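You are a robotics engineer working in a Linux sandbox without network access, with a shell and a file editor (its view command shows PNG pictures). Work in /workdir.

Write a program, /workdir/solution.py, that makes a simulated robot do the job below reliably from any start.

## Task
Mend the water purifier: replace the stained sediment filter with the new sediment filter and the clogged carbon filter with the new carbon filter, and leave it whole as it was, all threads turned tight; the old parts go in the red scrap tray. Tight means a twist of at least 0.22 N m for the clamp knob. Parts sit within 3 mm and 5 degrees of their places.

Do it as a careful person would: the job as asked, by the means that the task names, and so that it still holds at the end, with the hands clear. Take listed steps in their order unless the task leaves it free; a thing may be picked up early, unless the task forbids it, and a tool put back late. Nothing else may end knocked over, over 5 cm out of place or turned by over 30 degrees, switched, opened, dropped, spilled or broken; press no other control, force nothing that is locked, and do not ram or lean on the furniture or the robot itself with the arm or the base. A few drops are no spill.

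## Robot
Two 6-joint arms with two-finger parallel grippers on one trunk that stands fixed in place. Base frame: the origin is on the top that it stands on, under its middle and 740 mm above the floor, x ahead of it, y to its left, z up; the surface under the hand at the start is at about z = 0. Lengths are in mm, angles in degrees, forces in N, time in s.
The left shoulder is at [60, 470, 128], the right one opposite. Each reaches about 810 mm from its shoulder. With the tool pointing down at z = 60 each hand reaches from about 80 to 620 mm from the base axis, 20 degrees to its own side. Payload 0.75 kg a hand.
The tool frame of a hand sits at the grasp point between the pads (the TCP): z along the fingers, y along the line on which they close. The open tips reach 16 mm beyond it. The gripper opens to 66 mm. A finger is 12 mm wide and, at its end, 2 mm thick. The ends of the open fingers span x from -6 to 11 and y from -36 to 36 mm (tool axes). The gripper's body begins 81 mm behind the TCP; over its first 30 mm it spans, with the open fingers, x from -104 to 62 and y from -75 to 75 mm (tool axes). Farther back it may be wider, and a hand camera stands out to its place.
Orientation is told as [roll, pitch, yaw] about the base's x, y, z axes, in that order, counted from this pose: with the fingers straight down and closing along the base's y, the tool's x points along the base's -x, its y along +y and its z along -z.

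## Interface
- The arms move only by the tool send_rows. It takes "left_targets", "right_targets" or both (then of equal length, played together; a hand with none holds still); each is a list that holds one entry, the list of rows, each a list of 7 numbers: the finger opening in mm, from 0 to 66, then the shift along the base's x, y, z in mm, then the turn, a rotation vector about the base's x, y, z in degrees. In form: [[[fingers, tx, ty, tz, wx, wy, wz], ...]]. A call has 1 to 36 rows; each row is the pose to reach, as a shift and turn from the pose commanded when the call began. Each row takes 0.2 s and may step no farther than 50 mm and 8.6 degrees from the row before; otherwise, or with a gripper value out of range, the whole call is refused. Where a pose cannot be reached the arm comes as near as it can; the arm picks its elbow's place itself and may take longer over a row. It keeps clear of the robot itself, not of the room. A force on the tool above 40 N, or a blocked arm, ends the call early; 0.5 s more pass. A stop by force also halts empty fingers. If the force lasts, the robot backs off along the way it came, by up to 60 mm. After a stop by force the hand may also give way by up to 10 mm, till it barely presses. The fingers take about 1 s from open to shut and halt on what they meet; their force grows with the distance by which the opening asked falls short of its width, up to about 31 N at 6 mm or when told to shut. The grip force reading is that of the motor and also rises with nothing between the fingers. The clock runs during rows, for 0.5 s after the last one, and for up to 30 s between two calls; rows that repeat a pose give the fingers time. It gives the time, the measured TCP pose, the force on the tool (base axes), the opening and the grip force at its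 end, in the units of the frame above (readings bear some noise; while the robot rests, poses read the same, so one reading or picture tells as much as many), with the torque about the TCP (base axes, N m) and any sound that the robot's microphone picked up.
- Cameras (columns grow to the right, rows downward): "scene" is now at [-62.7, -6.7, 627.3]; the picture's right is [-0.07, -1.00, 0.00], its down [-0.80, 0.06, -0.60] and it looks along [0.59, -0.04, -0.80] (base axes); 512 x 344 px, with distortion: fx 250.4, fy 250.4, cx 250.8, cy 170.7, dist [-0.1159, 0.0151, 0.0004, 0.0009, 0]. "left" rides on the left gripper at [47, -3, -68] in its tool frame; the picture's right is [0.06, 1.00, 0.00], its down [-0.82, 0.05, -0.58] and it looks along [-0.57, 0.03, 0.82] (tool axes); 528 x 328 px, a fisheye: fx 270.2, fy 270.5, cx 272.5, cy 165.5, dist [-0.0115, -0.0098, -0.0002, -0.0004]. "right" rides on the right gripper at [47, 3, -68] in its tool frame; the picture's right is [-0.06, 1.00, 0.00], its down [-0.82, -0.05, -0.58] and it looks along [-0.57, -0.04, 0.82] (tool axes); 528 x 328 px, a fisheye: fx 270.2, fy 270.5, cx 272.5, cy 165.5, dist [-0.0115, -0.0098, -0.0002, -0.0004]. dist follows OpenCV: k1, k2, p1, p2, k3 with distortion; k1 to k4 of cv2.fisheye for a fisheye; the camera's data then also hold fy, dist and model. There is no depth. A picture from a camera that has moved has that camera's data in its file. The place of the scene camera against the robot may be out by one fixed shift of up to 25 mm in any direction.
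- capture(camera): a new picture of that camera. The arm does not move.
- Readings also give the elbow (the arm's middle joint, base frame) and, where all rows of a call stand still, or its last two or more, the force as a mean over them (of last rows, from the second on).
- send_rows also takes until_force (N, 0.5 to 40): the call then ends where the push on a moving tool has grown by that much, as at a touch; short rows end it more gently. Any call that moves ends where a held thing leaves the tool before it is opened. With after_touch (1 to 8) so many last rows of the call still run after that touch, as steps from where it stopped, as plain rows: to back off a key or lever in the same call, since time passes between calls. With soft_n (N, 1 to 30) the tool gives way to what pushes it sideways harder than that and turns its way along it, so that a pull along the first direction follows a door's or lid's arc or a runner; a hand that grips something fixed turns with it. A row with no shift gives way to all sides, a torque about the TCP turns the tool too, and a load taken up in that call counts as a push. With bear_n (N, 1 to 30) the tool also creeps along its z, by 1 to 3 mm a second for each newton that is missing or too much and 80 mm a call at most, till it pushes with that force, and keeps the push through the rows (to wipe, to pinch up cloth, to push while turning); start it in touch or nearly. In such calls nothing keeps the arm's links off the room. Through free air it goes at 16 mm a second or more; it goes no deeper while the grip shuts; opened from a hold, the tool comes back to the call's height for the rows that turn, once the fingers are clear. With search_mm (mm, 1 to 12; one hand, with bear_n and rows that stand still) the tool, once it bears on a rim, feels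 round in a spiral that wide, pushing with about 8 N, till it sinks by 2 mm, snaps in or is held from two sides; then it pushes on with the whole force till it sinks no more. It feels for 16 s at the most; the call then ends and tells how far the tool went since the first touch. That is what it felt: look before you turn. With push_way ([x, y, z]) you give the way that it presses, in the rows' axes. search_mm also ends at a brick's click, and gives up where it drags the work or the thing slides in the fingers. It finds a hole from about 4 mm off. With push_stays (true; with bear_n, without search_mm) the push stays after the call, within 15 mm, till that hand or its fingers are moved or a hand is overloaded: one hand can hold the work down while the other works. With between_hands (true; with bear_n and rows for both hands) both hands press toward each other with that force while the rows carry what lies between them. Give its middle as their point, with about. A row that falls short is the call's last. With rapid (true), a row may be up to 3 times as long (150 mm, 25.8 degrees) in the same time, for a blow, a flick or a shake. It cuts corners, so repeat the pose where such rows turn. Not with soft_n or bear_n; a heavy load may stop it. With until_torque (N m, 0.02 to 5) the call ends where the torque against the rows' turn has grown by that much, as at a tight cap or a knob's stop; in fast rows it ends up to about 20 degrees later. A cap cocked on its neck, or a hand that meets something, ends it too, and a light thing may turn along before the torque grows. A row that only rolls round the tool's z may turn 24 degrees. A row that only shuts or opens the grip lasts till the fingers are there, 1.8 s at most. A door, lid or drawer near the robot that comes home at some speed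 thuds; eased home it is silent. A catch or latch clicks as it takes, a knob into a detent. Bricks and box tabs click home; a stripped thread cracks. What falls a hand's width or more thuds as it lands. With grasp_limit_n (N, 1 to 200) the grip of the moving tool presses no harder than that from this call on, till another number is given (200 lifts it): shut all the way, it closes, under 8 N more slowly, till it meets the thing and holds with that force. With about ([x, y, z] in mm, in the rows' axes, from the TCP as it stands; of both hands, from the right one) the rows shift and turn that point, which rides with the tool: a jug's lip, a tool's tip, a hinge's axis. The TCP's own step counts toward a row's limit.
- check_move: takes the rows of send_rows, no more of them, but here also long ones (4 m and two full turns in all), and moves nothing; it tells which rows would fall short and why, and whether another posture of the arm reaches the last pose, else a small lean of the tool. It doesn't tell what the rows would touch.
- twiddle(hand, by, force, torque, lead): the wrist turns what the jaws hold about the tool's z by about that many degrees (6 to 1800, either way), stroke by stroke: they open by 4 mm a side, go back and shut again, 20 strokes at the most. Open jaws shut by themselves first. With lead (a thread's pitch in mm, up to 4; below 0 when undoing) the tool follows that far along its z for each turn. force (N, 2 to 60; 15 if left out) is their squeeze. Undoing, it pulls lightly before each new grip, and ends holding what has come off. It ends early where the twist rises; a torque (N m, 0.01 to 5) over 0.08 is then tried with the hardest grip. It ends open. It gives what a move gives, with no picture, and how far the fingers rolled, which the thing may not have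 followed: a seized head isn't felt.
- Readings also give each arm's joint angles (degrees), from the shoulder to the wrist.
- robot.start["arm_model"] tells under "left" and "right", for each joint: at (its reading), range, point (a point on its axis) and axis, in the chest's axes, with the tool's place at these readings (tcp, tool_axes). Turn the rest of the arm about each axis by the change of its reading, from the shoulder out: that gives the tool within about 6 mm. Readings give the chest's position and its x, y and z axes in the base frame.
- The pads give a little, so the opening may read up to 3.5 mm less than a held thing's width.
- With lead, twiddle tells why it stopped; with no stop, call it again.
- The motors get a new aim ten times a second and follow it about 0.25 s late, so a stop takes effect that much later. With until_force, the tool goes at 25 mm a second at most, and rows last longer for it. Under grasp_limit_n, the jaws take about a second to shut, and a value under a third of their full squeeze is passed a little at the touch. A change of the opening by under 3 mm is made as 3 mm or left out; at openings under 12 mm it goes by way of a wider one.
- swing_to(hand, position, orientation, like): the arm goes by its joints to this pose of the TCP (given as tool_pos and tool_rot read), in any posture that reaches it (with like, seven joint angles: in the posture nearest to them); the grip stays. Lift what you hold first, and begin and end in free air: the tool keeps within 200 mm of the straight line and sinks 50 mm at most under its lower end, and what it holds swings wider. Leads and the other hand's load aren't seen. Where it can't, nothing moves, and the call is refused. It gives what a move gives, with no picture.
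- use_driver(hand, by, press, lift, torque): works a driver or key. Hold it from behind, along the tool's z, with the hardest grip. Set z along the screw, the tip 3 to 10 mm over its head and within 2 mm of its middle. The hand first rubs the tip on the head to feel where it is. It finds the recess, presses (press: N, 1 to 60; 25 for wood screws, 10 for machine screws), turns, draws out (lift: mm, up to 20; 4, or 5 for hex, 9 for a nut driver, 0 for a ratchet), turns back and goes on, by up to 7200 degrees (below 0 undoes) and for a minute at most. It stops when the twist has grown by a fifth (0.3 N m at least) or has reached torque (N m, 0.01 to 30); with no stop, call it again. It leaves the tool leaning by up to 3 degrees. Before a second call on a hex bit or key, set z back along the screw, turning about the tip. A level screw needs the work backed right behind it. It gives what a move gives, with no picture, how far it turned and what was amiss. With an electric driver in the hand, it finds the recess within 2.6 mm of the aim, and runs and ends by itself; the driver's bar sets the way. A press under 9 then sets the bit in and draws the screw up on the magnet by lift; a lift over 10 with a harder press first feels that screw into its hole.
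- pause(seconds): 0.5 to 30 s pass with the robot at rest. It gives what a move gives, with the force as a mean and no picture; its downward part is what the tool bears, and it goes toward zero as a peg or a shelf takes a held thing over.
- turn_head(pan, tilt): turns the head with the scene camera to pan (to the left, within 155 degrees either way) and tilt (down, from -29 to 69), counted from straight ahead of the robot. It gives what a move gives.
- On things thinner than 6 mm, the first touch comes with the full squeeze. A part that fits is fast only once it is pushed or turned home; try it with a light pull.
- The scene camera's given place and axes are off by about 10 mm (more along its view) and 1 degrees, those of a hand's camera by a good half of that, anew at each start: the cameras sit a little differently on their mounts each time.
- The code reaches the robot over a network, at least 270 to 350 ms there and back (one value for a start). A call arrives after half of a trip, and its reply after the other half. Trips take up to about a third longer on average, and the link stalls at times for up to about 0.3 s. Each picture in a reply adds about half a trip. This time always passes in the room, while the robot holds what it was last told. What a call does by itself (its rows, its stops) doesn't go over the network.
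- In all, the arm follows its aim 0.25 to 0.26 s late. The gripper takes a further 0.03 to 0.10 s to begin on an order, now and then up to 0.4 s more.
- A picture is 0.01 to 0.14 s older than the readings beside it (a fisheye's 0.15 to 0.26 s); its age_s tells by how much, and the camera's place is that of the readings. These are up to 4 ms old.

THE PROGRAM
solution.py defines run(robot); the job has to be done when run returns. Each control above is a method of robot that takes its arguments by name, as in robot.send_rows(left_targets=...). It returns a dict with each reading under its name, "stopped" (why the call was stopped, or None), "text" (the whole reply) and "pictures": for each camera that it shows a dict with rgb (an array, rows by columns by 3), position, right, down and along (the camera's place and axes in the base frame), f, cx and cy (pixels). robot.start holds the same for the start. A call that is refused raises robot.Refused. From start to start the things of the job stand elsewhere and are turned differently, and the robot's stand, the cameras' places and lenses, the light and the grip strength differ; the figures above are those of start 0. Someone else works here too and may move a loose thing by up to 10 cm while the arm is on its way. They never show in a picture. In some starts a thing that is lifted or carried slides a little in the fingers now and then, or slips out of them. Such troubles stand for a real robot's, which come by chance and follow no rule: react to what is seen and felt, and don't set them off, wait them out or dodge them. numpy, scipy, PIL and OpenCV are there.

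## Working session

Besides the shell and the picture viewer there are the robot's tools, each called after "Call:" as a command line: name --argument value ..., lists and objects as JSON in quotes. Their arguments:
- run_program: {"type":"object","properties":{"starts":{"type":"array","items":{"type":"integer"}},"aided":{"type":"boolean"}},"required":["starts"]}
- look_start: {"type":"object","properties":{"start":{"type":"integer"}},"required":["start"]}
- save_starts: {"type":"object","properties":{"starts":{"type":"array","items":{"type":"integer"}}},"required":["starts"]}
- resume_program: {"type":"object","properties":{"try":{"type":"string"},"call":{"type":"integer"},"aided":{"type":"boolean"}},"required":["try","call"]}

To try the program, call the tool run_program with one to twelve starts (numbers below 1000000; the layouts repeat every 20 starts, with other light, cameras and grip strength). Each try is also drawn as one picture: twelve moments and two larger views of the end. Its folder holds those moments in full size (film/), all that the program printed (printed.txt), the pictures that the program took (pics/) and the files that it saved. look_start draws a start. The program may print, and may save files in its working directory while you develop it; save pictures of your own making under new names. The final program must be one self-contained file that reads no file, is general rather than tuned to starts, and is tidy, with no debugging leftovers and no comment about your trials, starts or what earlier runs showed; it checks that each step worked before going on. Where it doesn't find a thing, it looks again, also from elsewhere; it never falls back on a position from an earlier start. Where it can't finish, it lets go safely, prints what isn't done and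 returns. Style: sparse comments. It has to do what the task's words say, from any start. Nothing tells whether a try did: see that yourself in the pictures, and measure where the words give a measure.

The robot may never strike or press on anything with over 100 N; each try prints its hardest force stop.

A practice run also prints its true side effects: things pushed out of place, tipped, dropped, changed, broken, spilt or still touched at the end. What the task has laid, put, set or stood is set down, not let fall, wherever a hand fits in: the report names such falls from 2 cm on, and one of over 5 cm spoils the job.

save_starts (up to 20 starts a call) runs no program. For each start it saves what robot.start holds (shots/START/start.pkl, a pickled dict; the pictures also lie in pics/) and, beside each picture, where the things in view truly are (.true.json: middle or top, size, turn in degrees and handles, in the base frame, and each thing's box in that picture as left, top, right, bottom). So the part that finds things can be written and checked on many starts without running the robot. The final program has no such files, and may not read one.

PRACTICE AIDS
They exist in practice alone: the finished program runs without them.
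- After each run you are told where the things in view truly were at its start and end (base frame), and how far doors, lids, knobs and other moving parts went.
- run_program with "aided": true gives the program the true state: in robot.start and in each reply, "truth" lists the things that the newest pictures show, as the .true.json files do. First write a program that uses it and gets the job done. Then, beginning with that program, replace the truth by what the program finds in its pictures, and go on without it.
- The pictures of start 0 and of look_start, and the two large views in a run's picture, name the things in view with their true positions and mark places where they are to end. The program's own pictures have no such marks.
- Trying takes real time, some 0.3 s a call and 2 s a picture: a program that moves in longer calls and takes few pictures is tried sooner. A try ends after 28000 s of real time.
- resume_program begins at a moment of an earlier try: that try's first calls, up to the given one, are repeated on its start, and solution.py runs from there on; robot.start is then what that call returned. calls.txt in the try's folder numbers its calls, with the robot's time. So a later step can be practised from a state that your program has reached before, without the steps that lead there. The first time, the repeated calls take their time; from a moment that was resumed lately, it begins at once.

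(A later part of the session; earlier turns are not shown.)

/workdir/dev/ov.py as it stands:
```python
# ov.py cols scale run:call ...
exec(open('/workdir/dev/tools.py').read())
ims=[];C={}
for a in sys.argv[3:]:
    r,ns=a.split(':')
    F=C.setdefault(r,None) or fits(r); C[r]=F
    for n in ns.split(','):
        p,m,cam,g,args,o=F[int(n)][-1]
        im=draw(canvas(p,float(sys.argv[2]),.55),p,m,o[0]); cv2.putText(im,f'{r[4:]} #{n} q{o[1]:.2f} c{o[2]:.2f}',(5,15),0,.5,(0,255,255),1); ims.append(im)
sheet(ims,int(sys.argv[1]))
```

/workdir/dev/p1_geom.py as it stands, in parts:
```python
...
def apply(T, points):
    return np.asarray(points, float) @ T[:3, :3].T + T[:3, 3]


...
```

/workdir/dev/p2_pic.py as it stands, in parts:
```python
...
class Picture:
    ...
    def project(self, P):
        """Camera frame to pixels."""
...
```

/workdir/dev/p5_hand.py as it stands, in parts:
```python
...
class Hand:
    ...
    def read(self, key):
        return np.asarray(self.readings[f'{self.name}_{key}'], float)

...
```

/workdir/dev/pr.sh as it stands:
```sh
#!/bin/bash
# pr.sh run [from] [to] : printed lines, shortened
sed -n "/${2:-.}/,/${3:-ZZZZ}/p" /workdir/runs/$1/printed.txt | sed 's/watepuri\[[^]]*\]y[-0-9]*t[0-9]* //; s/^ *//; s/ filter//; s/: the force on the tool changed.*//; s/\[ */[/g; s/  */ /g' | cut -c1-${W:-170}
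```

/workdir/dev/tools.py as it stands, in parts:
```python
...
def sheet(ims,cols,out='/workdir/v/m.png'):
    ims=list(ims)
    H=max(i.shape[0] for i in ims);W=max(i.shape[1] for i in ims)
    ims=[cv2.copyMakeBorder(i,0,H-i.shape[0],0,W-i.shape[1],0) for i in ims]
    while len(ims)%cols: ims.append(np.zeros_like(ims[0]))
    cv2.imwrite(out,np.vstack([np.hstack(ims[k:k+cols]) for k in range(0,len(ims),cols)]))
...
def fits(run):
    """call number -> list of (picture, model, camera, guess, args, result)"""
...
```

```bash
cd /workdir; cat dev/p6_job.py
```

```text
# ---------------------------------------------------------------- the table

class Table:
    """What stands where, and how the hands move things about."""

    def __init__(self, robot):
        self.robot = robot
        readings = dict(robot.start)
        self.hands = {name: Hand(robot, name, readings) for name in SHOULDER}
        self.purifier = Thing('purifier', CLOSED_BODY)
        self.standing = [self.purifier]
        self.scene_shift = np.zeros(3)

    # ------------------------------------------------------------ finding things

    def scene(self):
        picture = Picture(self.robot.capture(camera='scene')['pictures']['scene'])
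        picture.pose = shifted(picture.pose, self.scene_shift)
        return picture

    def spot(self, picture, thing, radius, lift=0):
        """Search the scene camera's picture for a thing. Gives its pose, or None."""
        T, share, tint = locate(picture, thing.model, inv(picture.pose), thing.pose, radius, lift, 180, 1)
        if share < 0.45 or tint < 0.4:
            return None
        T, eye = picture.pose @ T, picture.pose[:3, 3]
        top = apply(T, Z * thing.model.height)
        level = eye + (top - eye) * (thing.pose[2, 3] + thing.model.height - eye[2]) / (top[2] - eye[2])
        turn = wrap(yaw_of(T) - yaw_of(thing.pose), thing.model.period or 1)
        thing.pose = upright(*level[:2], thing.pose[2, 3], yaw_of(thing.pose) + turn)
        thing.views = {}
        return T

    def find(self, thing, radius=130):
        """Look for a thing with the scene camera, from several directions if need be."""
        self.clear()
        pan = np.clip(heading(thing.pose[:2, 3] + [60, 0]), -70, 70)
        for turn, reach in ((None, radius), ((pan, 62), radius), ((pan / 2, 50), 480), ((35, 62), 480), ((-35, 62), 480)):
            if turn:
                self.robot.turn_head(pan=float(turn[0]), tilt=float(turn[1]))
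            if self.spot(self.scene(), thing, reach) is not None:
                return
        raise Trouble(f'the {thing.name} is not to be seen')

    def sight(self, hand, thing):
        """Go and look at a thing from some way off; find it anew if it is not there."""
        self.clear(hand)
        hand.recall(thing)
        for distance in (190, 230, 160):
            hand.travel(hand.viewpoint(apply(thing.pose, Z * thing.model.height), distance), self.headroom(hand))
            if hand.look(thing, 55, 15, 8):
                return
            self.find(thing)
        raise Trouble(f'the {hand.name} hand cannot make out the {thing.name}')

    # ------------------------------------------------------------ room

    def headroom(self, hand):
        """The TCP's height at which the hand and its load pass over everything."""
        return (hand.grasp[2, 3] if hand.held else 16) + self.purifier.model.height + 25

    def clear(self, but=None):
        for hand in self.hands.values():
            rest = np.array([250, hand.side * 400, 300])
            if hand is not but and norm(hand.pose[:3, 3] - rest) > 40:
                tilt = np.degrees(np.arccos(-hand.pose[2, 2])) if hand.held else 0
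                hand.travel(pose(rest, pointing(bearing(hand.name, rest), tilt)), self.headroom(hand))

    def gaps(self, points, but=None):
        """For each solid on the table, the points' level distances from it and the height of its top."""
        for thing in self.standing:
            shapes = [(thing.pose, shape) for shape in thing.own.shapes if thing is not but]
            shapes += [(thing.pose @ at, shape) for part, at in thing.parts.items() if part is not but for shape in part.own.shapes]
            for T, shape in shapes:
                yield np.maximum(shape.gap(apply(inv(T), points)), 0), T[2, 3] + shape.z1

    def approach(self, hand, thing, place, tilt=0, rise=30):
        """The best way for a hand to hold a thing at a place, as (merit, yaw, tilt)."""
        point = apply(place, Z * thing.contact)
        options = []
        for turn in range(-75, 76, 15):
            yaw = bearing(hand.name, point) + turn
            lean = max(hand.tilt_for(point + Z * rise, yaw), tilt)
            points = apply(holding(point, yaw, lean), hull(thing.width + 20))
            room = min(np.hypot(gap, np.maximum(points[:, 2] - top, 0)).min() for gap, top in self.gaps(points, thing))
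            room = min(room, ROBOT[0].gap(points).min())
            options.append((min(room, 20) - 0.08 * abs(turn) - 0.4 * lean, yaw, lean))
        return max(options)

    def best_hand(self, thing, place):
        return max(self.hands.values(), key=lambda hand: self.approach(hand, thing, place)[0])

    def free_place(self, thing, hands, yaws=(0,)):
        """The place on the table, near the robot and in reach of these hands, with the most room round it."""
        ways = circle(1, 0, 36)[:, :2]
        outlines = [apply(other.pose, np.vstack([shape.corners() for shape in other.own.shapes]))
                    for other in self.standing if other is not thing] + [shape.corners() for shape in ROBOT]
        bounds = [(outline[:, :2] @ ways.T).max(0) for outline in outlines]
        places = np.array([(x, y) for x in range(20, 360, 10) for y in range(-400, 401, 10)], float)
        reach = np.array([norm(places - SHOULDER[hand.name][:2], axis=1) for hand in hands])
        strain = 0.25 * np.maximum(reach - 560, 0).sum(0) + np.maximum(240 - reach, 0).sum(0) + 0.03 * places[:, 0]
        if len(hands) > 1:
            strain += np.maximum(150 - norm(places, axis=1), 0)
        options = []
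        for yaw in yaws:
            own = (apply(upright(0, 0, 0, yaw), thing.own.shapes[0].corners())[:, :2] @ ways.T).min(0)
            room = np.min([(places @ ways.T + own - bound).max(1) for bound in bounds], 0)
            wanted = 45 if thing.own.period else 60
            merit = np.minimum(room, wanted + room / 10) - strain - 0.05 * abs(yaw - yaws[0])
            options.append((merit.max(), room[merit.argmax()], upright(*places[merit.argmax()], 0, yaw)))
        _, room, place = max(options, key=lambda option: option[0])
        if room < 10:
            raise Trouble(f'there is no room to put the {thing.name} down')
        return place

    def carry(self, hand, target):
        """Take the load to a tool pose, low over the table but clear of all that stands on it."""
        start, outside = hand.pose, hand.outside
        shares = np.linspace(0, 1, 31)
        straight = np.array([between(hand.name, start, target, s) for s in shares])
        aside = unit(np.cross(Z, (target - start)[:3, 3]))
        routes = []
        for bulge in range(-180, 181, 30):
            way = straight.copy()
            way[:, :3, 3] = (way[:, :3, 3] + np.outer(np.sin(np.pi * shares), aside * bulge)) * [1, 1, 0]
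            points = outside @ way[:, :3, :3].transpose(0, 2, 1) + way[:, None, :3, 3]
            ground = np.max([top * (gap < 20) for gap, top in self.gaps(points)], 0)
            floor = (ground + 20 - points[..., 2]).max(1)
            floor[[0, -1]] = np.maximum(floor[[0, -1]], [start[2, 3], target[2, 3]])
            run = np.cumsum([0, *norm(np.diff(way[:, :3, 3], axis=0), axis=1)])
            way[:, 2, 3] = (floor - 1.3 * np.abs(run[:, None] - run)).max(1)
            trespass = np.maximum(35 - np.min([shape.gap(points).min(1) for shape in ROBOT], 0), 0)
            trespass += np.maximum(way[:, 0, 3] - max(start[0, 3], target[0, 3]) - 15, 0) + np.maximum(-way[:, 0, 3], 0)
            trespass += [max(SLACK / 2 - slack(hand.name, T), 0) / 4 for T in way]
            routes.append((run[-1] * (100 + (way[:, 2, 3] + points[..., 2].min(1)).mean()) / 100 + 2 * trespass.sum(), way))
        way = min(routes, key=lambda route: route[0])[1]
        hand.go(target, 30, via=[hand.reachable(T) for T in way])

    # ------------------------------------------------------------ taking and putting

    def host(self, thing):
        return next((other for other in self.standing if thing in other.parts), thing)

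    def pose_of(self, thing):
        host = self.host(thing)
        return host.pose @ host.parts.get(thing, np.eye(4))

    def close_in(self, hand, thing, yaw, tilt):
        """Bring the open fingers round a thing, measuring on the way."""
        target = lambda: holding(apply(self.pose_of(thing), Z * thing.contact), yaw, tilt)
        over = thing.own.height - thing.contact + 3
        hand.opening = min(thing.width + 20, 66)
        first = target() @ pose(-Z * (over + 25))
        hand.go(first, 20, via=[hand.reachable(shifted(first, Z * np.clip(hand.pose[2, 3] - first[2, 3], 0, 60)))])
        for _ in range(4):
            if not hand.look(self.host(thing), 18, 8, 5):
                raise Trouble(f'the {thing.name} is not where it was seen')
            above = target() @ pose(-Z * (over + 12))
            if norm(difference(above, hand.pose)[:2]) < 2.5:
                break
            hand.settle(above, 1.5, 2)
        for _ in range(4):
            hand.settle(target(), 1.0, 3, step=8)
            if not hand.look(self.host(thing), 6, 4, 2):
                raise Trouble(f'the {thing.name} is not where it was seen')
            if (np.abs(difference(target(), hand.pose)[:3]) < [2, 2, 3]).all():
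                return
        raise Trouble(f'the {hand.name} hand does not get to the {thing.name}')

    def seize(self, hand, thing):
        hand.grip(0)
        if abs(hand.width - thing.width) > 4.5:
            raise Trouble(f'the fingers did not close on the {thing.name}')
        thing.pose = self.pose_of(thing)
        hand.held, hand.grasp = thing, inv(hand.pose) @ thing.pose
        hand.grasp[1, 3] = 0
        self.host(thing).parts.pop(thing, None)
        self.standing = [other for other in self.standing if other is not thing]

    def lift(self, hand, by):
        hand.go(shifted(hand.pose, Z * by), 7)

    def carrying(self, hand, place, yaw=None):
        """The tool pose that brings the held thing to a place. A round thing may turn so that the hand faces yaw."""
        T = place @ inv(hand.grasp)
        if yaw is not None:
            T = place @ pose(R=rot(Z * (yaw - heading(T[:3, 1]) + 90))) @ inv(hand.grasp)
        return T

    def release(self, hand):
        thing, hand.held = hand.held, None
        hand.grip(min(thing.width + 20, 66))
        hand.go(hand.pose @ pose(-Z * (thing.own.height - thing.contact + 25)), 8)

    def facing(self, hand, place):
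        """The heading with which the hand has most room to hold its round load at a place."""
        if not hand.held.own.period:
            return self.approach(hand, hand.held, place, lean_of(hand.grasp @ pose(R=DOWN)))[1]

    def set_down(self, hand, place):
        thing, yaw = hand.held, self.facing(hand, place)
        self.carry(hand, shifted(self.carrying(hand, place, yaw), Z * 30))
        hand.inspect()
        hand.go(shifted(self.carrying(hand, place, yaw), Z * 16), 8)
        if self.bear(hand, place, 11) > 13:
            raise Trouble(f'the {thing.name} does not come down')
        T = hand.pose @ hand.grasp
        hand.rise += place[2, 3] - T[2, 3]
        thing.pose, thing.views = upright(*T[:2, 3], place[2, 3], yaw_of(T)), {}
        self.standing.append(thing)
        self.release(hand)
        hand.look(thing)

    def park(self, hand, *others):
        part = hand.held
        natural = yaw_of(hand.pose @ hand.grasp) - bearing(hand.name, hand.pose[:3, 3]) - 90 * hand.side
        yaws = natural + np.array([0, -15, 15, -30, 30, -45, 45] if part.own.period else [0])
        self.set_down(hand, self.free_place(part, [hand, *others], yaws))

    def pick(self, hand, thing, rise, tilt=0, turn=None):
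        """Take a thing up. With turn, the hand's heading is that much from the thing's own."""
        self.sight(hand, self.host(thing))
        place = self.pose_of(thing)
        _, yaw, tilt = self.approach(hand, thing, place, tilt, rise)
        if turn is not None:
            off = wrap(yaw_of(place) + turn - yaw)
            yaw += off if abs(off) < 65 else wrap(off, 90)
        self.close_in(hand, thing, yaw, tilt)
        self.seize(hand, thing)
        self.lift(hand, rise)

    def bear(self, hand, seat, rows, force=3, stir=0.0, twist=0.0, **options):
        """Let the load sink onto what is under it, stirring and twisting it if asked. Gives its height over the seat."""
        start = hand.pose
        middle = (start @ hand.grasp)[:3, 3]
        path = []
        for i in range(rows):
            size = np.sin(np.pi * (i + 1) / rows)
            aside = rot(Z * 55 * i) @ X * stir * size
            path.append(pose(middle + aside, rot(Z * twist * size * np.sin(0.6 * i))) @ pose(-middle) @ start)
        hand.send(path, bear_n=force, push_way=[0, 0, -1], **options)
        print('        ', rows, force, stir, twist, options, (inv(seat) @ hand.pose @ hand.grasp)[:3, 3])
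        return (hand.pose @ hand.grasp)[2, 3] - seat[2, 3]

    def sink(self, hand, seat, rim):
        """Ease the load down into its seat. If it misses the way in, it stops rim above it. Tells whether it went home."""
        left = (hand.pose @ hand.grasp)[2, 3] - seat[2, 3]
        left, searched = self.bear(hand, seat, min(int(left / 2.2) + 3, 30)), False
        for _ in range(5):
            if left < min(rim / 2, 4):
                return True
            before, left = left, self.bear(hand, seat, 20, 5, 2.5, 4 if left < 12 and hand.held.own.period else 0)
            if before - left < 1.5 and left > min(rim / 2, 4):
                if searched or left < rim - 4:
                    return False
                left, searched = self.bear(hand, seat, 3, 4, search_mm=6), True
                hand.send([hand.pose] * 6, soft_n=2)
        return False
```

```bash
cd /workdir; cat dev/p7_steps.py; cat dev/dbg.py; cat dev/e16.py dev/e17.py; cat mk.sh
```

```text
# ---------------------------------------------------------------- the job

class Job(Table):
    def __init__(self, robot):
        super().__init__(robot)
        self.cover = Thing('cover', COVER, 68, 34)
        self.knob = Thing('clamp knob', KNOB, 8, 34)
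        self.head = Thing('filter head', HEAD, 22, 40)
        self.old = {'sediment': Thing('stained sediment filter', filter_model('brown'), 78, 44),
                    'carbon': Thing('clogged carbon filter', filter_model('grey'), 78, 44)}
        self.new = {'sediment': Thing('new sediment filter', filter_model('white'), 78, 44),
                    'carbon': Thing('new carbon filter', filter_model('blue'), 78, 44)}
        self.scrap = Thing('scrap tray', tray_model('red', 30))
        self.spares = Thing('spares tray', tray_model('purple', 13))
        self.seats = {self.head: pose(HEAD_SEAT), self.knob: pose(KNOB_SEAT), self.cover: pose(COVER_SEAT)}
        self.purifier.parts = dict(self.seats)
        self.seats.update({filters[kind]: pose(SOCKETS[kind]) for filters in (self.old, self.new) for kind in filters})
        self.standing += [self.scrap, self.spares, *self.new.values()]

    def survey(self):
        self.clear()
        for hand in self.hands.values():
            hand.calibrate()
        for thing in (self.purifier, self.scrap, self.spares):
            self.find(thing, 480)
        for thing in self.new.values():
            thing.pose = shifted(self.spares.pose, Z * 4)
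            self.find(thing)
        self.near, self.far = sorted(self.hands.values(), key=lambda hand: norm(self.purifier.pose[:3, 3] - SHOULDER[hand.name]))

    def remove_cover(self):
        self.pick(self.far, self.cover, 62)
        self.park(self.far)

    def at_knob(self, hand, spin):
        """The tool pose round the knob, finger tips just over the head, with the wrist rolled by spin."""
        point = apply(self.purifier.pose, KNOB_SEAT + Z * self.knob.contact)
        yaw = bearing(hand.name, point)
        return pose(point, pointing(yaw, hand.tilt_for(point, yaw))) @ pose(-Z * PAD[2], rot(Z * spin))

    def knob_height(self, hand):
        """Measure the knob's lift off its seat, against the head."""
        picture, seat = hand.picture(), self.purifier.parts[self.knob]
        if not any(hand.look(self.purifier, *search, picture) for search in ((6, 4, 2), (18, 8, 12))):
            raise Trouble('the clamp knob cannot be made out')
        camera = hand.mount @ inv(hand.pose)
        guesses = [camera @ self.purifier.pose @ seat @ pose(Z * dz) for dz in (0, -2.5, 2.5)]
        T = max((refine(picture, KNOB.edges, G, G, [1, 1, 5, 0.1, 0.1, 0.01]) for G in guesses), key=lambda fit: fit[1])[0]
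        return (inv(camera @ self.purifier.pose) @ T)[2, 3] - KNOB_SEAT[2]

    def take_knob(self, hand, spin):
        """Roll the open hand to spin and shut it on the knob. Gives the knob's lift off its seat."""
        hand.roll(hand.pose, spin + hand.read('joint angles')[6])
        for _ in range(5):
            height = self.knob_height(hand)
            if (np.abs(difference(self.at_knob(hand, spin), hand.pose)[:3]) > [1.8, 1.8, 3]).any():
                hand.settle(self.at_knob(hand, spin), 1.0, 3, step=6)
                continue
            hand.grip(0)
            if abs(hand.width - self.knob.width) < 3:
                return height
            hand.grip(52)
            hand.go(shifted(hand.pose, Z * 4))
        raise Trouble('the fingers do not close on the clamp knob')

    def reach_knob(self, hand):
        self.sight(hand, self.purifier)
        point = apply(self.pose_of(self.knob), Z * self.knob.contact)
        yaw = bearing(hand.name, point)
        self.close_in(hand, self.knob, yaw, hand.tilt_for(point, yaw))

    def unscrew(self):
        hand, parts = self.near, self.purifier.parts
        self.reach_knob(hand)
        for _ in range(14):
            expected = parts[self.knob][2, 3] - KNOB_SEAT[2]
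            height = (self.take_knob(hand, SWEEP / 2) + expected) / 2 + PITCH * SWEEP / 360
            hand.roll(hand.pose, -SWEEP, PITCH * SWEEP / 360)
            parts[self.knob] = pose(KNOB_SEAT + Z * min(height, THREAD))
            print('height', height)
            if height > THREAD - 0.5 and self.comes_off(hand):
                hand.roll(hand.pose, SWEEP / 2)
                self.park(hand)
                return
            hand.grip(52)
        raise Trouble('the clamp knob does not come off')

    def comes_off(self, hand):
        """Pull lightly at the knob, and lift it off if it follows."""
        start, grasp = hand.pose, inv(hand.pose) @ self.pose_of(self.knob)
        seat = self.purifier.parts.pop(self.knob)
        hand.held, hand.grasp = self.knob, grasp
        hand.send([start] * 5, bear_n=2, push_way=[0, 0, 1])
        picture = hand.picture()
        hand.inspect(picture)
        hand.look(self.purifier, 8, 14, 4, picture)
        gap = (hand.pose @ hand.grasp)[2, 3] - KNOB_SEAT[2]
        print('gap', gap, 'rose', hand.pose[2, 3] - start[2, 3])
        if gap > THREAD + 4:
            self.lift(hand, max(34 - gap, 1))
            return True
        hand.go(start, 3)
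        hand.held, self.purifier.parts[self.knob] = None, seat
        return False

    def remove_head(self):
        hand = self.near
        self.pick(hand, self.head, 66)
        self.purifier.own = OPEN_BODY
        self.purifier.parts = {old: self.seats[old] for old in self.old.values()}
        self.standing.append(Thing('', CLOSED_BODY))
        self.standing[-1].pose = self.purifier.pose
        self.park(hand)
        self.standing = [thing for thing in self.standing if thing.name]

    def orient(self):
        """Tell by the filters' colours which way round the open purifier stands."""
        hand, purifier = self.near, self.purifier
        hand.recall(purifier)
        hand.travel(hand.viewpoint(apply(purifier.pose, Z * 126), 200), self.headroom(hand))
        picture, camera = hand.picture(), hand.mount @ inv(hand.pose)
        turns = [pose(R=rot(Z * yaw)) for yaw in (0, 90, 180, 270)]
        fits = [locate(picture, purifier.model, camera, purifier.pose @ turn, 20, 8, 5, 4) for turn in turns]
        print([np.round(fit[1:], 2).tolist() for fit in fits])
        turn = turns[np.argmax([share + tint for _, share, tint in fits])]
        purifier.pose, purifier.views = purifier.pose @ turn, {}
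        for part in (self.head, self.cover):
            self.seats[part] = inv(turn) @ self.seats[part]
        if not hand.look(purifier, 20, 8, 5, picture):
            raise Trouble('the open purifier cannot be made out')

    def take(self, hand, thing, goal):
        """Pick a filter up in a way that suits the place where it is to go."""
        socket = self.purifier.parts.get(thing)
        self.pick(hand, thing, 32 if socket is not None else 25, self.approach(hand, thing, goal)[2])
        if socket is not None:
            hand.go(shifted(hand.pose, self.purifier.pose[:3, :3] @ (socket[:3, 3] * [0.8, 0.8, 0])), 15)

    def fetch(self, thing, goal):
        """Get a filter into the hand that can bring it to the goal; the other hand may have to pass it over the table."""
        hand = self.best_hand(thing, goal)
        other = self.hands[OTHER[hand.name]]
        if self.approach(hand, thing, self.pose_of(thing))[0] < self.approach(other, thing, self.pose_of(thing))[0] - 5:
            stop = self.free_place(thing, [hand, other])
            self.take(other, thing, stop)
            self.set_down(other, stop)
        self.take(hand, thing, goal)
        return hand

    def scrap_place(self, hand):
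        """A corner of the scrap tray: the farthest one, or the one opposite what is already in it."""
        corners = [self.scrap.pose @ pose((x, y, 4)) for x in (-28, 28) for y in (-28, 28)]
        shunned = [self.pose_of(part)[:3, 3] for part in self.scrap.parts] or [SHOULDER[hand.name]]
        return max(corners, key=lambda corner: min(norm(corner[:3, 3] - at) for at in shunned))

    def discard(self, old):
        hand = self.fetch(old, self.scrap_place(self.best_hand(old, self.scrap.pose)))
        hand.recall(self.scrap)
        for _ in range(3):
            place = self.scrap.pose @ pose(Z * 4)
            place = shifted(place, -(rot(Z * bearing(hand.name, place[:3, 3])) @ X) * 65)
            self.carry(hand, shifted(self.carrying(hand, place, self.facing(hand, place)), Z * 55))
            if hand.look(self.scrap, 55, 0, 8):
                self.set_down(hand, self.scrap_place(hand))
                self.standing.remove(old)
                self.scrap.parts[old] = inv(self.scrap.pose) @ old.pose
                return
            self.find(self.scrap)
        raise Trouble('the scrap tray cannot be made out')

    def line_up(self, hand, at, height):
        """Hold the load at a height over its seat, measuring both."""
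        for _ in range(4):
            hand.settle(at(Z * height), 0.8, 2, step=12)
            picture = hand.picture()
            hand.inspect(picture)
            if not hand.look(self.purifier, 8, 5, 3, picture):
                raise Trouble('the purifier cannot be made out')
            if norm((at(Z * height) - hand.pose)[:2, 3]) < 1.2:
                break

    def insert(self, new):
        purifier, seat = self.purifier, self.seats[new]
        hand = self.fetch(new, purifier.pose @ seat)
        hand.recall(purifier)
        yaw = self.facing(hand, purifier.pose @ seat)
        at = lambda by: self.carrying(hand, purifier.pose @ shifted(seat, by), yaw)
        self.carry(hand, at(seat[:3, 3] * [0.8, 0.8, 0] + Z * 34))
        if not hand.look(purifier, 25, 10, 6):
            raise Trouble('the purifier is not where it was seen')
        for _ in range(3):
            self.line_up(hand, at, 24)
            if self.sink(hand, purifier.pose @ seat, 12):
                self.release(hand)
                purifier.parts[new] = seat
                hand.look(purifier)
                return
        raise Trouble(f'the {new.name} does not go into its socket')

    def bring_over(self, hand, part, height):
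        """Fetch a part that hides the purifier, and hold it over its seat by what the empty hand has measured there."""
        purifier, seat = self.purifier, self.seats[part]
        self.sight(hand, purifier)
        _, yaw, tilt = self.approach(hand, part, shifted(purifier.pose @ seat, Z * height), rise=12)
        for _ in range(2):
            hand.settle(holding(apply(purifier.pose @ seat, Z * (part.contact + height)), yaw, tilt), 1.5, 2)
            if not hand.look(purifier, 18, 8, 5):
                raise Trouble('the purifier is not where it was seen')
        self.pick(hand, part, 22, tilt, yaw - yaw_of(purifier.pose @ seat))
        hand.inspect()
        hand.recall(purifier)
        turn = heading((self.carrying(hand, purifier.pose @ seat))[:3, 1]) - 90 - yaw
        seat = seat @ pose(R=rot(-Z * 90 * np.round(wrap(turn) / 90)))
        at = lambda by: self.carrying(hand, purifier.pose @ shifted(seat, by))
        self.carry(hand, at(Z * (height + 14)))
        hand.inspect()
        hand.settle(at(Z * height), 0.7, 4, step=8)
        return seat

    def fit_head(self):
        hand = self.near
        seat = self.bring_over(hand, self.head, 52)
        checkpoint(self, 'overhead')
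        print(self.sink(hand, self.purifier.pose @ seat, 40))
        self.release(hand)
        self.purifier.own, self.purifier.parts = CLOSED_BODY, {self.head: seat}
        hand.look(self.purifier)

    def fit_knob(self):
        hand, purifier, seat = self.near, self.purifier, pose(KNOB_SEAT + Z * THREAD)
        point = apply(purifier.pose @ seat, Z * self.knob.contact)
        yaw = bearing(hand.name, point)
        self.pick(hand, self.knob, 22, hand.tilt_for(point + Z * 15, yaw))
        hand.inspect()
        hand.recall(purifier)
        at = lambda by: self.carrying(hand, purifier.pose @ shifted(seat, by), yaw)
        self.carry(hand, at(Z * 30))
        if not hand.look(purifier, 25, 10, 6):
            raise Trouble('the purifier is not where it was seen')
        self.line_up(hand, at, 15)
        checkpoint(self, 'overknob')
        print(self.sink(hand, purifier.pose @ seat, 6.5))
        picture = hand.picture()
        hand.inspect(picture)
        hand.look(purifier, 8, 5, 3, picture)
        print('left', (inv(purifier.pose @ seat) @ hand.pose @ hand.grasp)[:3, 3])
        hand.held, purifier.parts[self.knob] = None, seat
        hand.grip(52)
# ---- practice scaffolding
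import pickle,base64,sys,io,time
np.set_printoptions(precision=1,suppress=True,linewidth=200)
FITS=[]
class Spy:
    def __init__(s,r,n0=0):
        s.r=r; s.start=r.start; s.Refused=r.Refused; s.log=[]; s.n0=n0; s.truth={t['name']:t for t in r.start.get('truth',[])}; s.last=dict(r.start)
    def __getattr__(s,n):
        if n.startswith('__'): raise AttributeError(n)
        f=getattr(s.r,n)
        def g(**k):
            o=f(**k); s.last.update(o)
            if n=='capture': s.truth={t['name']:t for t in o.get('truth',[])}
            s.log.append((n,k,o))
            if o.get('stopped'): print('      STOP',s.n,o['stopped'][:110])
            for w in ('thud','click','crack'):
                if w in o.get('text',''): print('      SOUND',s.n,[l for l in o['text'].split('\n') if w in l])
            return o
        return g
    @property
    def n(s): return s.n0+len(s.log)
    def tr(s,*names):
        return ' '.join(f"{n.split()[0][:4]}{n.split()[1][:4]}{[int(v) for v in t['centre']]}y{t.get('yaw'):.0f}t{t.get('tilt')}" for n,t in s.truth.items() if any(k in n for k in names) and 'centre' in t)
SPY=None
def show(h,tag=''):
    T=h.pose
    print('   ',tag,'#%d t%.0f'%(SPY.n,h.readings['time_s']),h.name,T[:3,3],'z',T[:3,2]*57.3,'q6',h.read('joint angles')[6],'F',h.read('contact_force'),'Tz %.2f'%h.read('torque')[2],'w',h.width)
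_locate=locate
LAST=[0,0]
def locate(picture,model,camera,guess,*a):
    t=time.time(); o=_locate(picture,model,camera,guess,*a); LAST[:]=o[1],o[2],time.time()-t
    FITS.append((SPY.n,picture.rgb.astype('u1'),np.packbits(picture.clear),{k:getattr(picture,k) for k in('focal','centre','dist','fisheye','pose','size')},[(type(x).__name__,vars(x)) for x in model.shapes],model.spots,model.period,camera,guess,a,o))
    return o
_look=Hand.look
def look(h,thing,*a,**k):
    G=thing.pose; ok=_look(h,thing,*a,**k); W=thing.pose
    key={'purifier':['cover','head','knob'] if len(thing.parts)>2 else ['head','knob','water']}.get(thing.name,[thing.name])
    print(f"      look #{SPY.n} {h.name[0]} {thing.name} {'ok' if ok else 'FAIL'} q{LAST[0]:.2f} c{LAST[1]:.2f} {LAST[2]:.1f}s",W[:2,3],'y%.1f'%yaw_of(W),'d',W[:2,3]-G[:2,3],'skew',rotvec(h.skew)[:2],'rise %.1f'%h.rise,SPY.tr(*key))
    return ok
Hand.look=look
_inspect=Hand.inspect
def inspect(h,*a,**k):
    ok=_inspect(h,*a,**k); W=h.pose@h.grasp
    print(f"      inspect #{SPY.n} {h.held.name} {'ok' if ok else 'FAIL'}",h.grasp[:3,3],'axis',h.grasp[:2,2]*57.3,'at',W[:3,3],'y%.1f'%yaw_of(W),SPY.tr(h.held.name))
    return ok
Hand.inspect=inspect
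_spot=Table.spot
def spot(j,p,thing,*a,**k):
    o=_spot(j,p,thing,*a,**k); print(f"      spot #{SPY.n} {thing.name} {'FAIL' if o is None else 'ok'} q{LAST[0]:.2f} c{LAST[1]:.2f} {LAST[2]:.1f}s",thing.pose[:3,3],'y%.0f'%yaw_of(thing.pose),SPY.tr(thing.name)); return o
Table.spot=spot
def _traced(name):
    f=getattr(Job,name)
    def g(j,h,*a,**k):
        o=f(j,h,*a,**k); show(h,name+(' %.1f'%o if isinstance(o,float) else '')); return o
    setattr(Job,name,g)
for _n in ('close_in','seize','bear','release','lift','carry'): _traced(_n)
class _P(pickle.Pickler):
    def persistent_id(s,o):
        if isinstance(o,Spy): return 'robot'
        if o is SPY.readings: return 'readings'
        if isinstance(o,type) and o.__name__ in ('Job','Hand','Thing','Model','Box','Cylinder'): return 'class '+o.__name__
        if isinstance(o,Model):
            for k,v in globals().items():
                if v is o: return 'class '+k
class _U(pickle.Unpickler):
    def persistent_load(s,i): return SPY if i=='robot' else SPY.readings if i=='readings' else globals()[i[6:]]
def checkpoint(job,name):
    with open(f'ck_{name}_{SPY.n}.pkl','wb') as f: _P(f).dump(job)
    print(f'== {name} done at call {SPY.n}, t={SPY.last["time_s"]:.0f}')
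def begin(robot):
    global SPY
    SPY=Spy(robot,globals().get('CALL0',0))
    if 'STATE' in globals():
        SPY.readings=dict(robot.start); return _U(io.BytesIO(base64.b64decode(STATE))).load()
    job=Job(SPY); SPY.readings=job.hands['left'].readings; return job
def finish():
    pickle.dump([(n,k,{a:b for a,b in o.items() if a!='pictures' or KEEP}) for n,k,o in SPY.log],open('log.pkl','wb')); pickle.dump(FITS,open('fits.pkl','wb'))
KEEP=True
def renew(job):
    job.head.own=HEAD; job.scrap.own=tray_model('red',30)
    for d,ts in ((job.old,('brown','grey')),(job.new,('white','blue'))):
        for t,c in zip(d.values(),ts): t.own=filter_model(c)
def run(robot):
    job=begin(robot)
    try:
        renew(job)
        job.discard(job.old['sediment']); checkpoint(job,'d1')
        job.insert(job.new['sediment']); checkpoint(job,'i1')
        job.discard(job.old['carbon']); checkpoint(job,'d2')
        job.insert(job.new['carbon']); checkpoint(job,'i2')
        job.fit_head(); checkpoint(job,'headon')
    finally: finish()
def run(robot):
    job=begin(robot)
    try:
        job.fit_knob(); checkpoint(job,'knobon')
        h=job.near; parts=job.purifier.parts
        for k in range(6):
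            e=parts[job.knob][2,3]-152
            m=job.take_knob(h,-165); print('height',m,e); show(h,'pre')
            r=h.roll(h.pose,330,0,bear_n=2,push_way=[0,0,-1],until_torque=0.15); show(h,'turned')
            parts[job.knob]=pose(KNOB_SEAT+Z*((m+e)/2-1.15))
            h.grip(52)
        m=job.take_knob(h,-165); print('height',m); checkpoint(job,'last')
    finally: finish()
#!/bin/bash
# mk.sh script [run checkpoint-name]
cd /workdir; cat dev/p[0-9]_*.py dev/dbg.py > solution.py
if [ -n "$2" ]; then f=$(ls runs/$2/ck_$3_*.pkl | tail -1); n=${f##*_}; n=${n%.pkl}; echo "CALL0=$n" >> solution.py; echo "STATE='$(base64 -w0 $f)'" >> solution.py; echo "resume runs/$2 call $n"; fi
cat dev/$1.py >> solution.py; python3 -m py_compile solution.py
```

```bash
cd /workdir; dev/pr.sh 023_start14 | head -40; python3 dev/ov.py 1 1 023_start14:305,310
```

```text
look #305 l clamp knob FAIL q0.84 c0.18 0.3s [21.5 210. ] y-17.1 d [0. 0.] skew [-0.2 -0.3] rise -6.1 clamknob[18, 207, 11]y-94t0
spot #308 clamp knob FAIL q0.00 c0.00 0.2s [21.5 210. 0. ] y-17 clamknob[18, 207, 11]y-94t0
spot #310 clamp knob ok q0.61 c0.99 0.2s [-80.6 238.9 0. ] y-17 clamknob[18, 207, 11]y-94t0
look #313 l clamp knob FAIL q0.32 c0.00 0.3s [-80.6 238.9] y-17.1 d [0. 0.] skew [-0.2 -0.3] rise -6.1 clamknob[18, 207, 11]y-94t0
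spot #316 clamp knob ok q0.58 c0.98 0.2s [-81. 238.9 0. ] y-17 clamknob[18, 207, 11]y-94t0
look #319 l clamp knob FAIL q0.47 c0.00 0.3s [-81. 238.9] y-17.1 d [0. 0.] skew [-0.2 -0.3] rise -6.1 clamknob[18, 207, 11]y-94t0
spot #322 clamp knob ok q0.57 c0.98 0.2s [-81.2 204.6 0. ] y-17 clamknob[18, 207, 11]y-94t0
Traceback (most recent call last):
File "<frozen runpy>", line 203, in _run_module_as_main
File "<frozen runpy>", line 88, in _run_code
File "solution.py", line 1396, in run
job.fit_knob(); checkpoint(job,'knobon')
~~~~~~~~~~~~^^
File "solution.py", line 1293, in fit_knob
self.pick(hand, self.knob, 22, hand.tilt_for(point + Z * 15, yaw))
~~~~~~~~~^^^^^^^^^^^^^^^^^^^^^^^^^^^^^^^^^^^^^^^^^^^^^^^^^^^^^^^^^
File "solution.py", line 1022, in pick
self.sight(hand, self.host(thing))
~~~~~~~~~~^^^^^^^^^^^^^^^^^^^^^^^^
File "solution.py", line 854, in sight
raise Trouble(f'the {hand.name} hand cannot make out the {thing.name}')
<run_path>.Trouble: the left hand cannot make out the clamp knob
```

View /workdir/v/m.png

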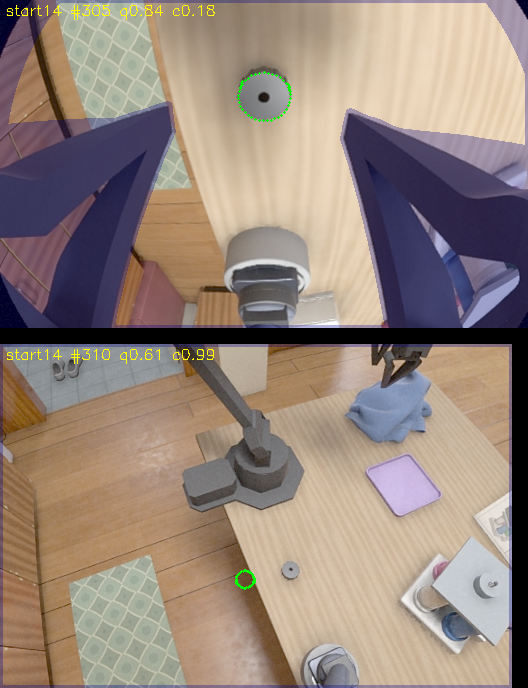

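```bash
cd /workdir; cat dev/ov.py dev/tools.py dev/sub.py dev/pr.sh; grep -n "knob" runs/018_start14/printed.txt | cut -c1-170 | head -30
```

```text
# ov.py cols scale run:call ...
exec(open('/workdir/dev/tools.py').read())
ims=[];C={}
for a in sys.argv[3:]:
    r,ns=a.split(':')
    F=C.setdefault(r,None) or fits(r); C[r]=F
    for n in ns.split(','):
        p,m,cam,g,args,o=F[int(n)][-1]
        im=draw(canvas(p,float(sys.argv[2]),.55),p,m,o[0]); cv2.putText(im,f'{r[4:]} #{n} q{o[1]:.2f} c{o[2]:.2f}',(5,15),0,.5,(0,255,255),1); ims.append(im)
sheet(ims,int(sys.argv[1]))
import glob,pickle,json,sys,time,os
for f in sorted(glob.glob('/workdir/dev/p[0-4]_*.py')): exec(open(f).read())
np.set_printoptions(precision=2,suppress=True,linewidth=200)
def toolpose(o,h): return pose(o[h+'_tool_pos'],Rotation.from_euler('xyz',o[h+'_tool_rot'],degrees=True).as_matrix()@DOWN)
def canvas(p,sc=2,gamma=.7,mask=True):
    im=(255*(p.rgb[:,:,::-1]/255)**gamma).astype('u1')
    if mask: im[~p.clear]=im[~p.clear]*.7+np.array([40,0,0])
    return cv2.resize(im,None,fx=sc,fy=sc,interpolation=cv2.INTER_CUBIC)
def draw(im,p,shapes,T,col=(0,255,0)):
    sc=im.shape[1]/p.size[0]
    P=(shapes if callable(shapes) else shapes.edges)(inv(T)[:3,3])[0]
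    for u in p.project(apply(T,P)):
        if abs(u).max()<3000: cv2.circle(im,tuple(np.int32((u+.5)*sc)),1,col,-1)
    return im
def sheet(ims,cols,out='/workdir/v/m.png'):
    ims=list(ims)
    H=max(i.shape[0] for i in ims);W=max(i.shape[1] for i in ims)
    ims=[cv2.copyMakeBorder(i,0,H-i.shape[0],0,W-i.shape[1],0) for i in ims]
    while len(ims)%cols: ims.append(np.zeros_like(ims[0]))
    cv2.imwrite(out,np.vstack([np.hstack(ims[k:k+cols]) for k in range(0,len(ims),cols)]))
def shots(run):
    last={}
    for nm,k,o in pickle.load(open(f'/workdir/runs/{run}/log.pkl','rb')):
        last.update({a:b for a,b in o.items() if a!='pictures'})
        if nm=='capture': yield k['camera'],o['pictures'][k['camera']],dict(last)
def mount(start,h):
    s=pickle.load(open(f'/workdir/shots/{start}/start.pkl','rb')); p=Picture(s['pictures'][h]); N=inv(p.pose)@toolpose(s,h)
    return find_fingers(p,N,66.)+(N,)
def tune(build,x0,views,steps=(2,1,.5,.25),spread=(15,15,15,5,5,5),fixed=()):
    """views: [picture,T]; coordinate search on model sizes"""
    x=dict(x0)
    def cost(x,upd=False):
        m=build(**x);s=0
        for v in views:
            T,q,n=refine(v[0],m.edges,v[1],v[1],spread,reaches=(4,2.5))
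            s+=q
            if upd: v[1]=T
        return s/len(views)
    best=cost(x,True)
    for st in steps:
        for rep in range(2):
            ch=False
            for k in x:
                if k in fixed: continue
                for sg in (1,-1):
                    while True:
                        y={**x,k:x[k]+sg*st}; c=cost(y)
                        if c>best+1e-4: x=y;best=max(c,cost(x,True));ch=True
                        else: break
            if not ch: break
        print(st,x,round(best,4))
    return x
def fits(run):
    """call number -> list of (picture, model, camera, guess, args, result)"""
    out={}
    for n,rgb,clear,at,shapes,spots,period,camera,guess,a,o in pickle.load(open(f'/workdir/runs/{run}/fits.pkl','rb')):
        p=Picture.__new__(Picture); p.__dict__.update(at); p.rgb=rgb.astype('f4'); p.smooth=cv2.GaussianBlur(p.rgb,(0,0),.8)
        p.clear=np.unpackbits(clear)[:rgb.shape[0]*rgb.shape[1]].reshape(rgb.shape[:2])>0
        S=[]
        for c,v in shapes:
            s=globals()[c].__new__(globals()[c]); s.__dict__.update(v); S.append(s)
        out.setdefault(n,[]).append((p,Model(S,spots,period),camera,guess,a,o))
    return out
def sub(f,a,b,n=1):
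    f='/workdir/dev/'+f; s=open(f).read(); assert s.count(a)>=1,(f,a); open(f,'w').write(s.replace(a,b,n))
def cut(f,a,b,new):
    """replace from the start of a up to (not including) b"""
    f='/workdir/dev/'+f; s=open(f).read(); i=s.index(a); j=s.index(b,i+1) if b else len(s); open(f,'w').write(s[:i]+new+s[j:])
#!/bin/bash
# pr.sh run [from] [to] : printed lines, shortened
sed -n "/${2:-.}/,/${3:-ZZZZ}/p" /workdir/runs/$1/printed.txt | sed 's/watepuri\[[^]]*\]y[-0-9]*t[0-9]* //; s/^ *//; s/ filter//; s/: the force on the tool changed.*//; s/\[ */[/g; s/  */ /g' | cut -c1-${W:-170}
21:      look #32 l purifier ok q0.82 c0.93 2.7s [298.5  15.9] y19.4 d [16.5 -9. ] skew [-0.3 -1.3] rise -2.6 watepuri[304, -10, 83]y-70t0 filthead[295, 16, 135]y-70t0 cl
22:      look #34 l purifier ok q0.71 c1.00 1.0s [297.2  17.2] y19.3 d [-1.4  1.2] skew [-0.4 -0.8] rise -2.4 watepuri[304, -10, 83]y-70t0 filthead[295, 16, 135]y-70t0 cl
23:      look #37 l purifier ok q0.75 c1.00 1.1s [297.6  17.8] y19.4 d [0.4 0.6] skew [-0.3 -0.8] rise -2.8 watepuri[304, -10, 83]y-70t0 filthead[295, 16, 135]y-70t0 clam
24:      look #39 l purifier ok q0.77 c1.00 1.1s [297.2  17.7] y19.3 d [-0.4 -0.1] skew [-0.3 -0.8] rise -2.7 watepuri[304, -10, 83]y-70t0 filthead[295, 16, 135]y-70t0 cl
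25:      look #43 l purifier ok q0.73 c1.00 0.3s [296.1  18.2] y19.4 d [-1.1  0.5] skew [-0.6 -0.5] rise -2.9 watepuri[304, -10, 83]y-70t0 filthead[295, 16, 135]y-70t0 cl
26:      look #47 l purifier ok q0.73 c1.00 0.3s [295.9  18. ] y19.6 d [-0.1 -0.2] skew [-0.6 -0.6] rise -3.2 watepuri[304, -10, 83]y-70t0 filthead[295, 16, 135]y-70t0 cl
27:      look #49 l purifier ok q0.70 c1.00 0.3s [295.9  16.5] y19.6 d [-0.1 -1.5] skew [-0.7 -0.8] rise -2.9 watepuri[304, -10, 83]y-70t0 filthead[295, 16, 135]y-70t0 cl
30:      look #58 l purifier ok q0.74 c1.00 0.4s [297.1  18.3] y19.2 d [1.3 1.8] skew [-0.3 -0.7] rise -2.9 watepuri[304, -10, 83]y-70t0 filthead[295, 16, 136]y-70t0 clam
33:      look #67 l purifier ok q0.75 c1.00 0.3s [297.   17.8] y19.3 d [-0.1 -0.4] skew [-0.3 -0.7] rise -3.1 watepuri[304, -10, 83]y-70t0 filthead[295, 16, 136]y-70t0 cl
36:      look #74 l purifier ok q0.75 c1.00 0.3s [296.9  17.5] y19.3 d [-0.1 -0.3] skew [-0.4 -0.7] rise -2.7 watepuri[304, -10, 83]y-70t0 filthead[295, 16, 136]y-70t0 cl
39:      look #83 l purifier ok q0.73 c1.00 0.3s [297.5  18. ] y19.2 d [0.5 0.5] skew [-0.2 -0.7] rise -2.8 watepuri[304, -10, 83]y-70t0 filthead[295, 16, 136]y-70t0 clam
42:      look #89 l purifier ok q0.73 c1.00 0.3s [296.6  17.7] y19.3 d [-0.9 -0.3] skew [-0.4 -0.7] rise -3.0 watepuri[304, -10, 83]y-70t0 filthead[295, 16, 136]y-70t0 cl
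45:      look #97 l purifier ok q0.74 c1.00 0.4s [297.   17.9] y19.2 d [0.4 0.1] skew [-0.4 -0.7] rise -2.9 watepuri[304, -10, 83]y-70t0 filthead[295, 16, 136]y-70t0 clam
48:      look #103 l purifier ok q0.72 c1.00 0.3s [295.5  17.1] y19.5 d [-1.5 -0.7] skew [-0.6 -0.8] rise -2.9 watepuri[304, -10, 83]y-70t0 filthead[295, 16, 136]y-70t0 c
51:      look #109 l purifier ok q0.77 c1.00 0.3s [295.   19.7] y19.4 d [-0.5  2.6] skew [-0.5 -0.3] rise -2.5 watepuri[304, -10, 83]y-70t0 filthead[295, 16, 136]y-70t0 c
56:      inspect #116 clamp knob ok [ 4.1 -0.2 22.2] axis [-4.2  0.2] at [ 21.8 215.9  32.4] y-16.8 clamknob[19, 213, 40]y-95t0
60:      look #121 l clamp knob ok q0.70 c0.88 0.3s [ 21.5 210. ] y-17.1 d [2.1 2.2] skew [-0.2 -0.3] rise -6.1 clamknob[18, 207, 11]y-94t0
61:== knob done at call 121, t=312
62:      look #124 l purifier ok q0.75 c1.00 2.2s [299.2  23.2] y18.9 d [4.1 3.5] skew [ 0.3 -0.3] rise -2.0 watepuri[304, -10, 83]y-70t0 filthead[295, 16, 136]y-70t0 cla
63:      look #126 l purifier ok q0.71 c1.00 1.4s [297.3  19.2] y19.0 d [-1.9 -4. ] skew [-0.1 -0.5] rise -2.9 watepuri[304, -10, 83]y-70t0 filthead[295, 16, 136]y-70t0 c
64:      look #129 l purifier ok q0.70 c1.00 1.9s [295.1  12.2] y19.6 d [-2.2 -7. ] skew [-1.1 -1.4] rise -2.7 watepuri[304, -10, 83]y-70t0 filthead[295, 16, 136]y-70t0 c
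65:      look #132 l purifier ok q0.68 c1.00 1.9s [294.8  12.1] y19.6 d [-0.3 -0.2] skew [-1.2 -1.5] rise -2.7 watepuri[304, -10, 83]y-70t0 filthead[295, 16, 136]y-70t0 c
66:      look #135 l purifier ok q0.69 c1.00 0.3s [293.   12.4] y21.4 d [-1.8  0.3] skew [-2.  -1.7] rise -5.2 watepuri[304, -10, 83]y-70t0 filthead[295, 16, 136]y-70t0 c
67:      look #137 l purifier ok q0.69 c0.99 0.3s [291.9  12. ] y21.7 d [-1.1 -0.4] skew [-2.2 -1.7] rise -5.3 watepuri[304, -10, 83]y-70t0 filthead[295, 16, 136]y-70t0 c
79:      look #149 l purifier ok q0.77 c0.92 0.8s [299.1  14.9] y-70.7 d [7.2 2.9] skew [-0.2 -1.4] rise -0.9 watepuri[304, -10, 83]y-70t0 filthead[161, 255, 17]y-82t0 cl
81:      look #151 l purifier ok q0.79 c0.94 2.9s [298.6  15.9] y-70.5 d [-0.5  1. ] skew [-0.2 -1.3] rise -1.1 watepuri[304, -10, 83]y-70t0 filthead[161, 255, 17]y-82t0 
82:      look #153 l purifier ok q0.73 c0.88 1.5s [300.3  14.3] y-71.0 d [ 1.7 -1.6] skew [ 0.1 -1.4] rise -3.3 watepuri[304, -10, 83]y-70t0 filthead[161, 255, 17]y-82t0 
83:      look #156 l purifier ok q0.73 c0.83 2.8s [299.3  14.6] y-71.1 d [-1.   0.4] skew [-0.  -1.3] rise -2.9 watepuri[304, -10, 83]y-70t0 filthead[161, 255, 17]y-82t0 
84:      look #158 l purifier ok q0.65 c0.79 0.3s [300.7  13.3] y-71.1 d [ 1.4 -1.3] skew [ 0.2 -1.7] rise -2.5 watepuri[304, -10, 83]y-70t0 filthead[161, 255, 17]y-82t0 
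```

```bash
cd /workdir; cat > /tmp/k.py <<'E'
exec(open('/workdir/dev/tools.py').read())
F=fits('018_start14'); G=fits('023_start14')
ims=[]
for FF,n in ((F,37),(F,109),(F,121),(G,305)):
    p,m,cam,g,args,o=FF[n][-1]
    T=o[0]; k=apply(T,[0,0,m.height if n>110 else 175]); u=p.project(k).astype(int)
    im=p.rgb[:,:,::-1].astype('u1'); im=cv2.copyMakeBorder(im,100,100,100,100,0)
    ims.append(cv2.resize(im[u[1]+10:u[1]+190,u[0]+10:u[0]+190],None,fx=2,fy=2,interpolation=cv2.INTER_CUBIC))
sheet(ims,4)
E
python3 /tmp/k.py
```

```text
(no output)
```

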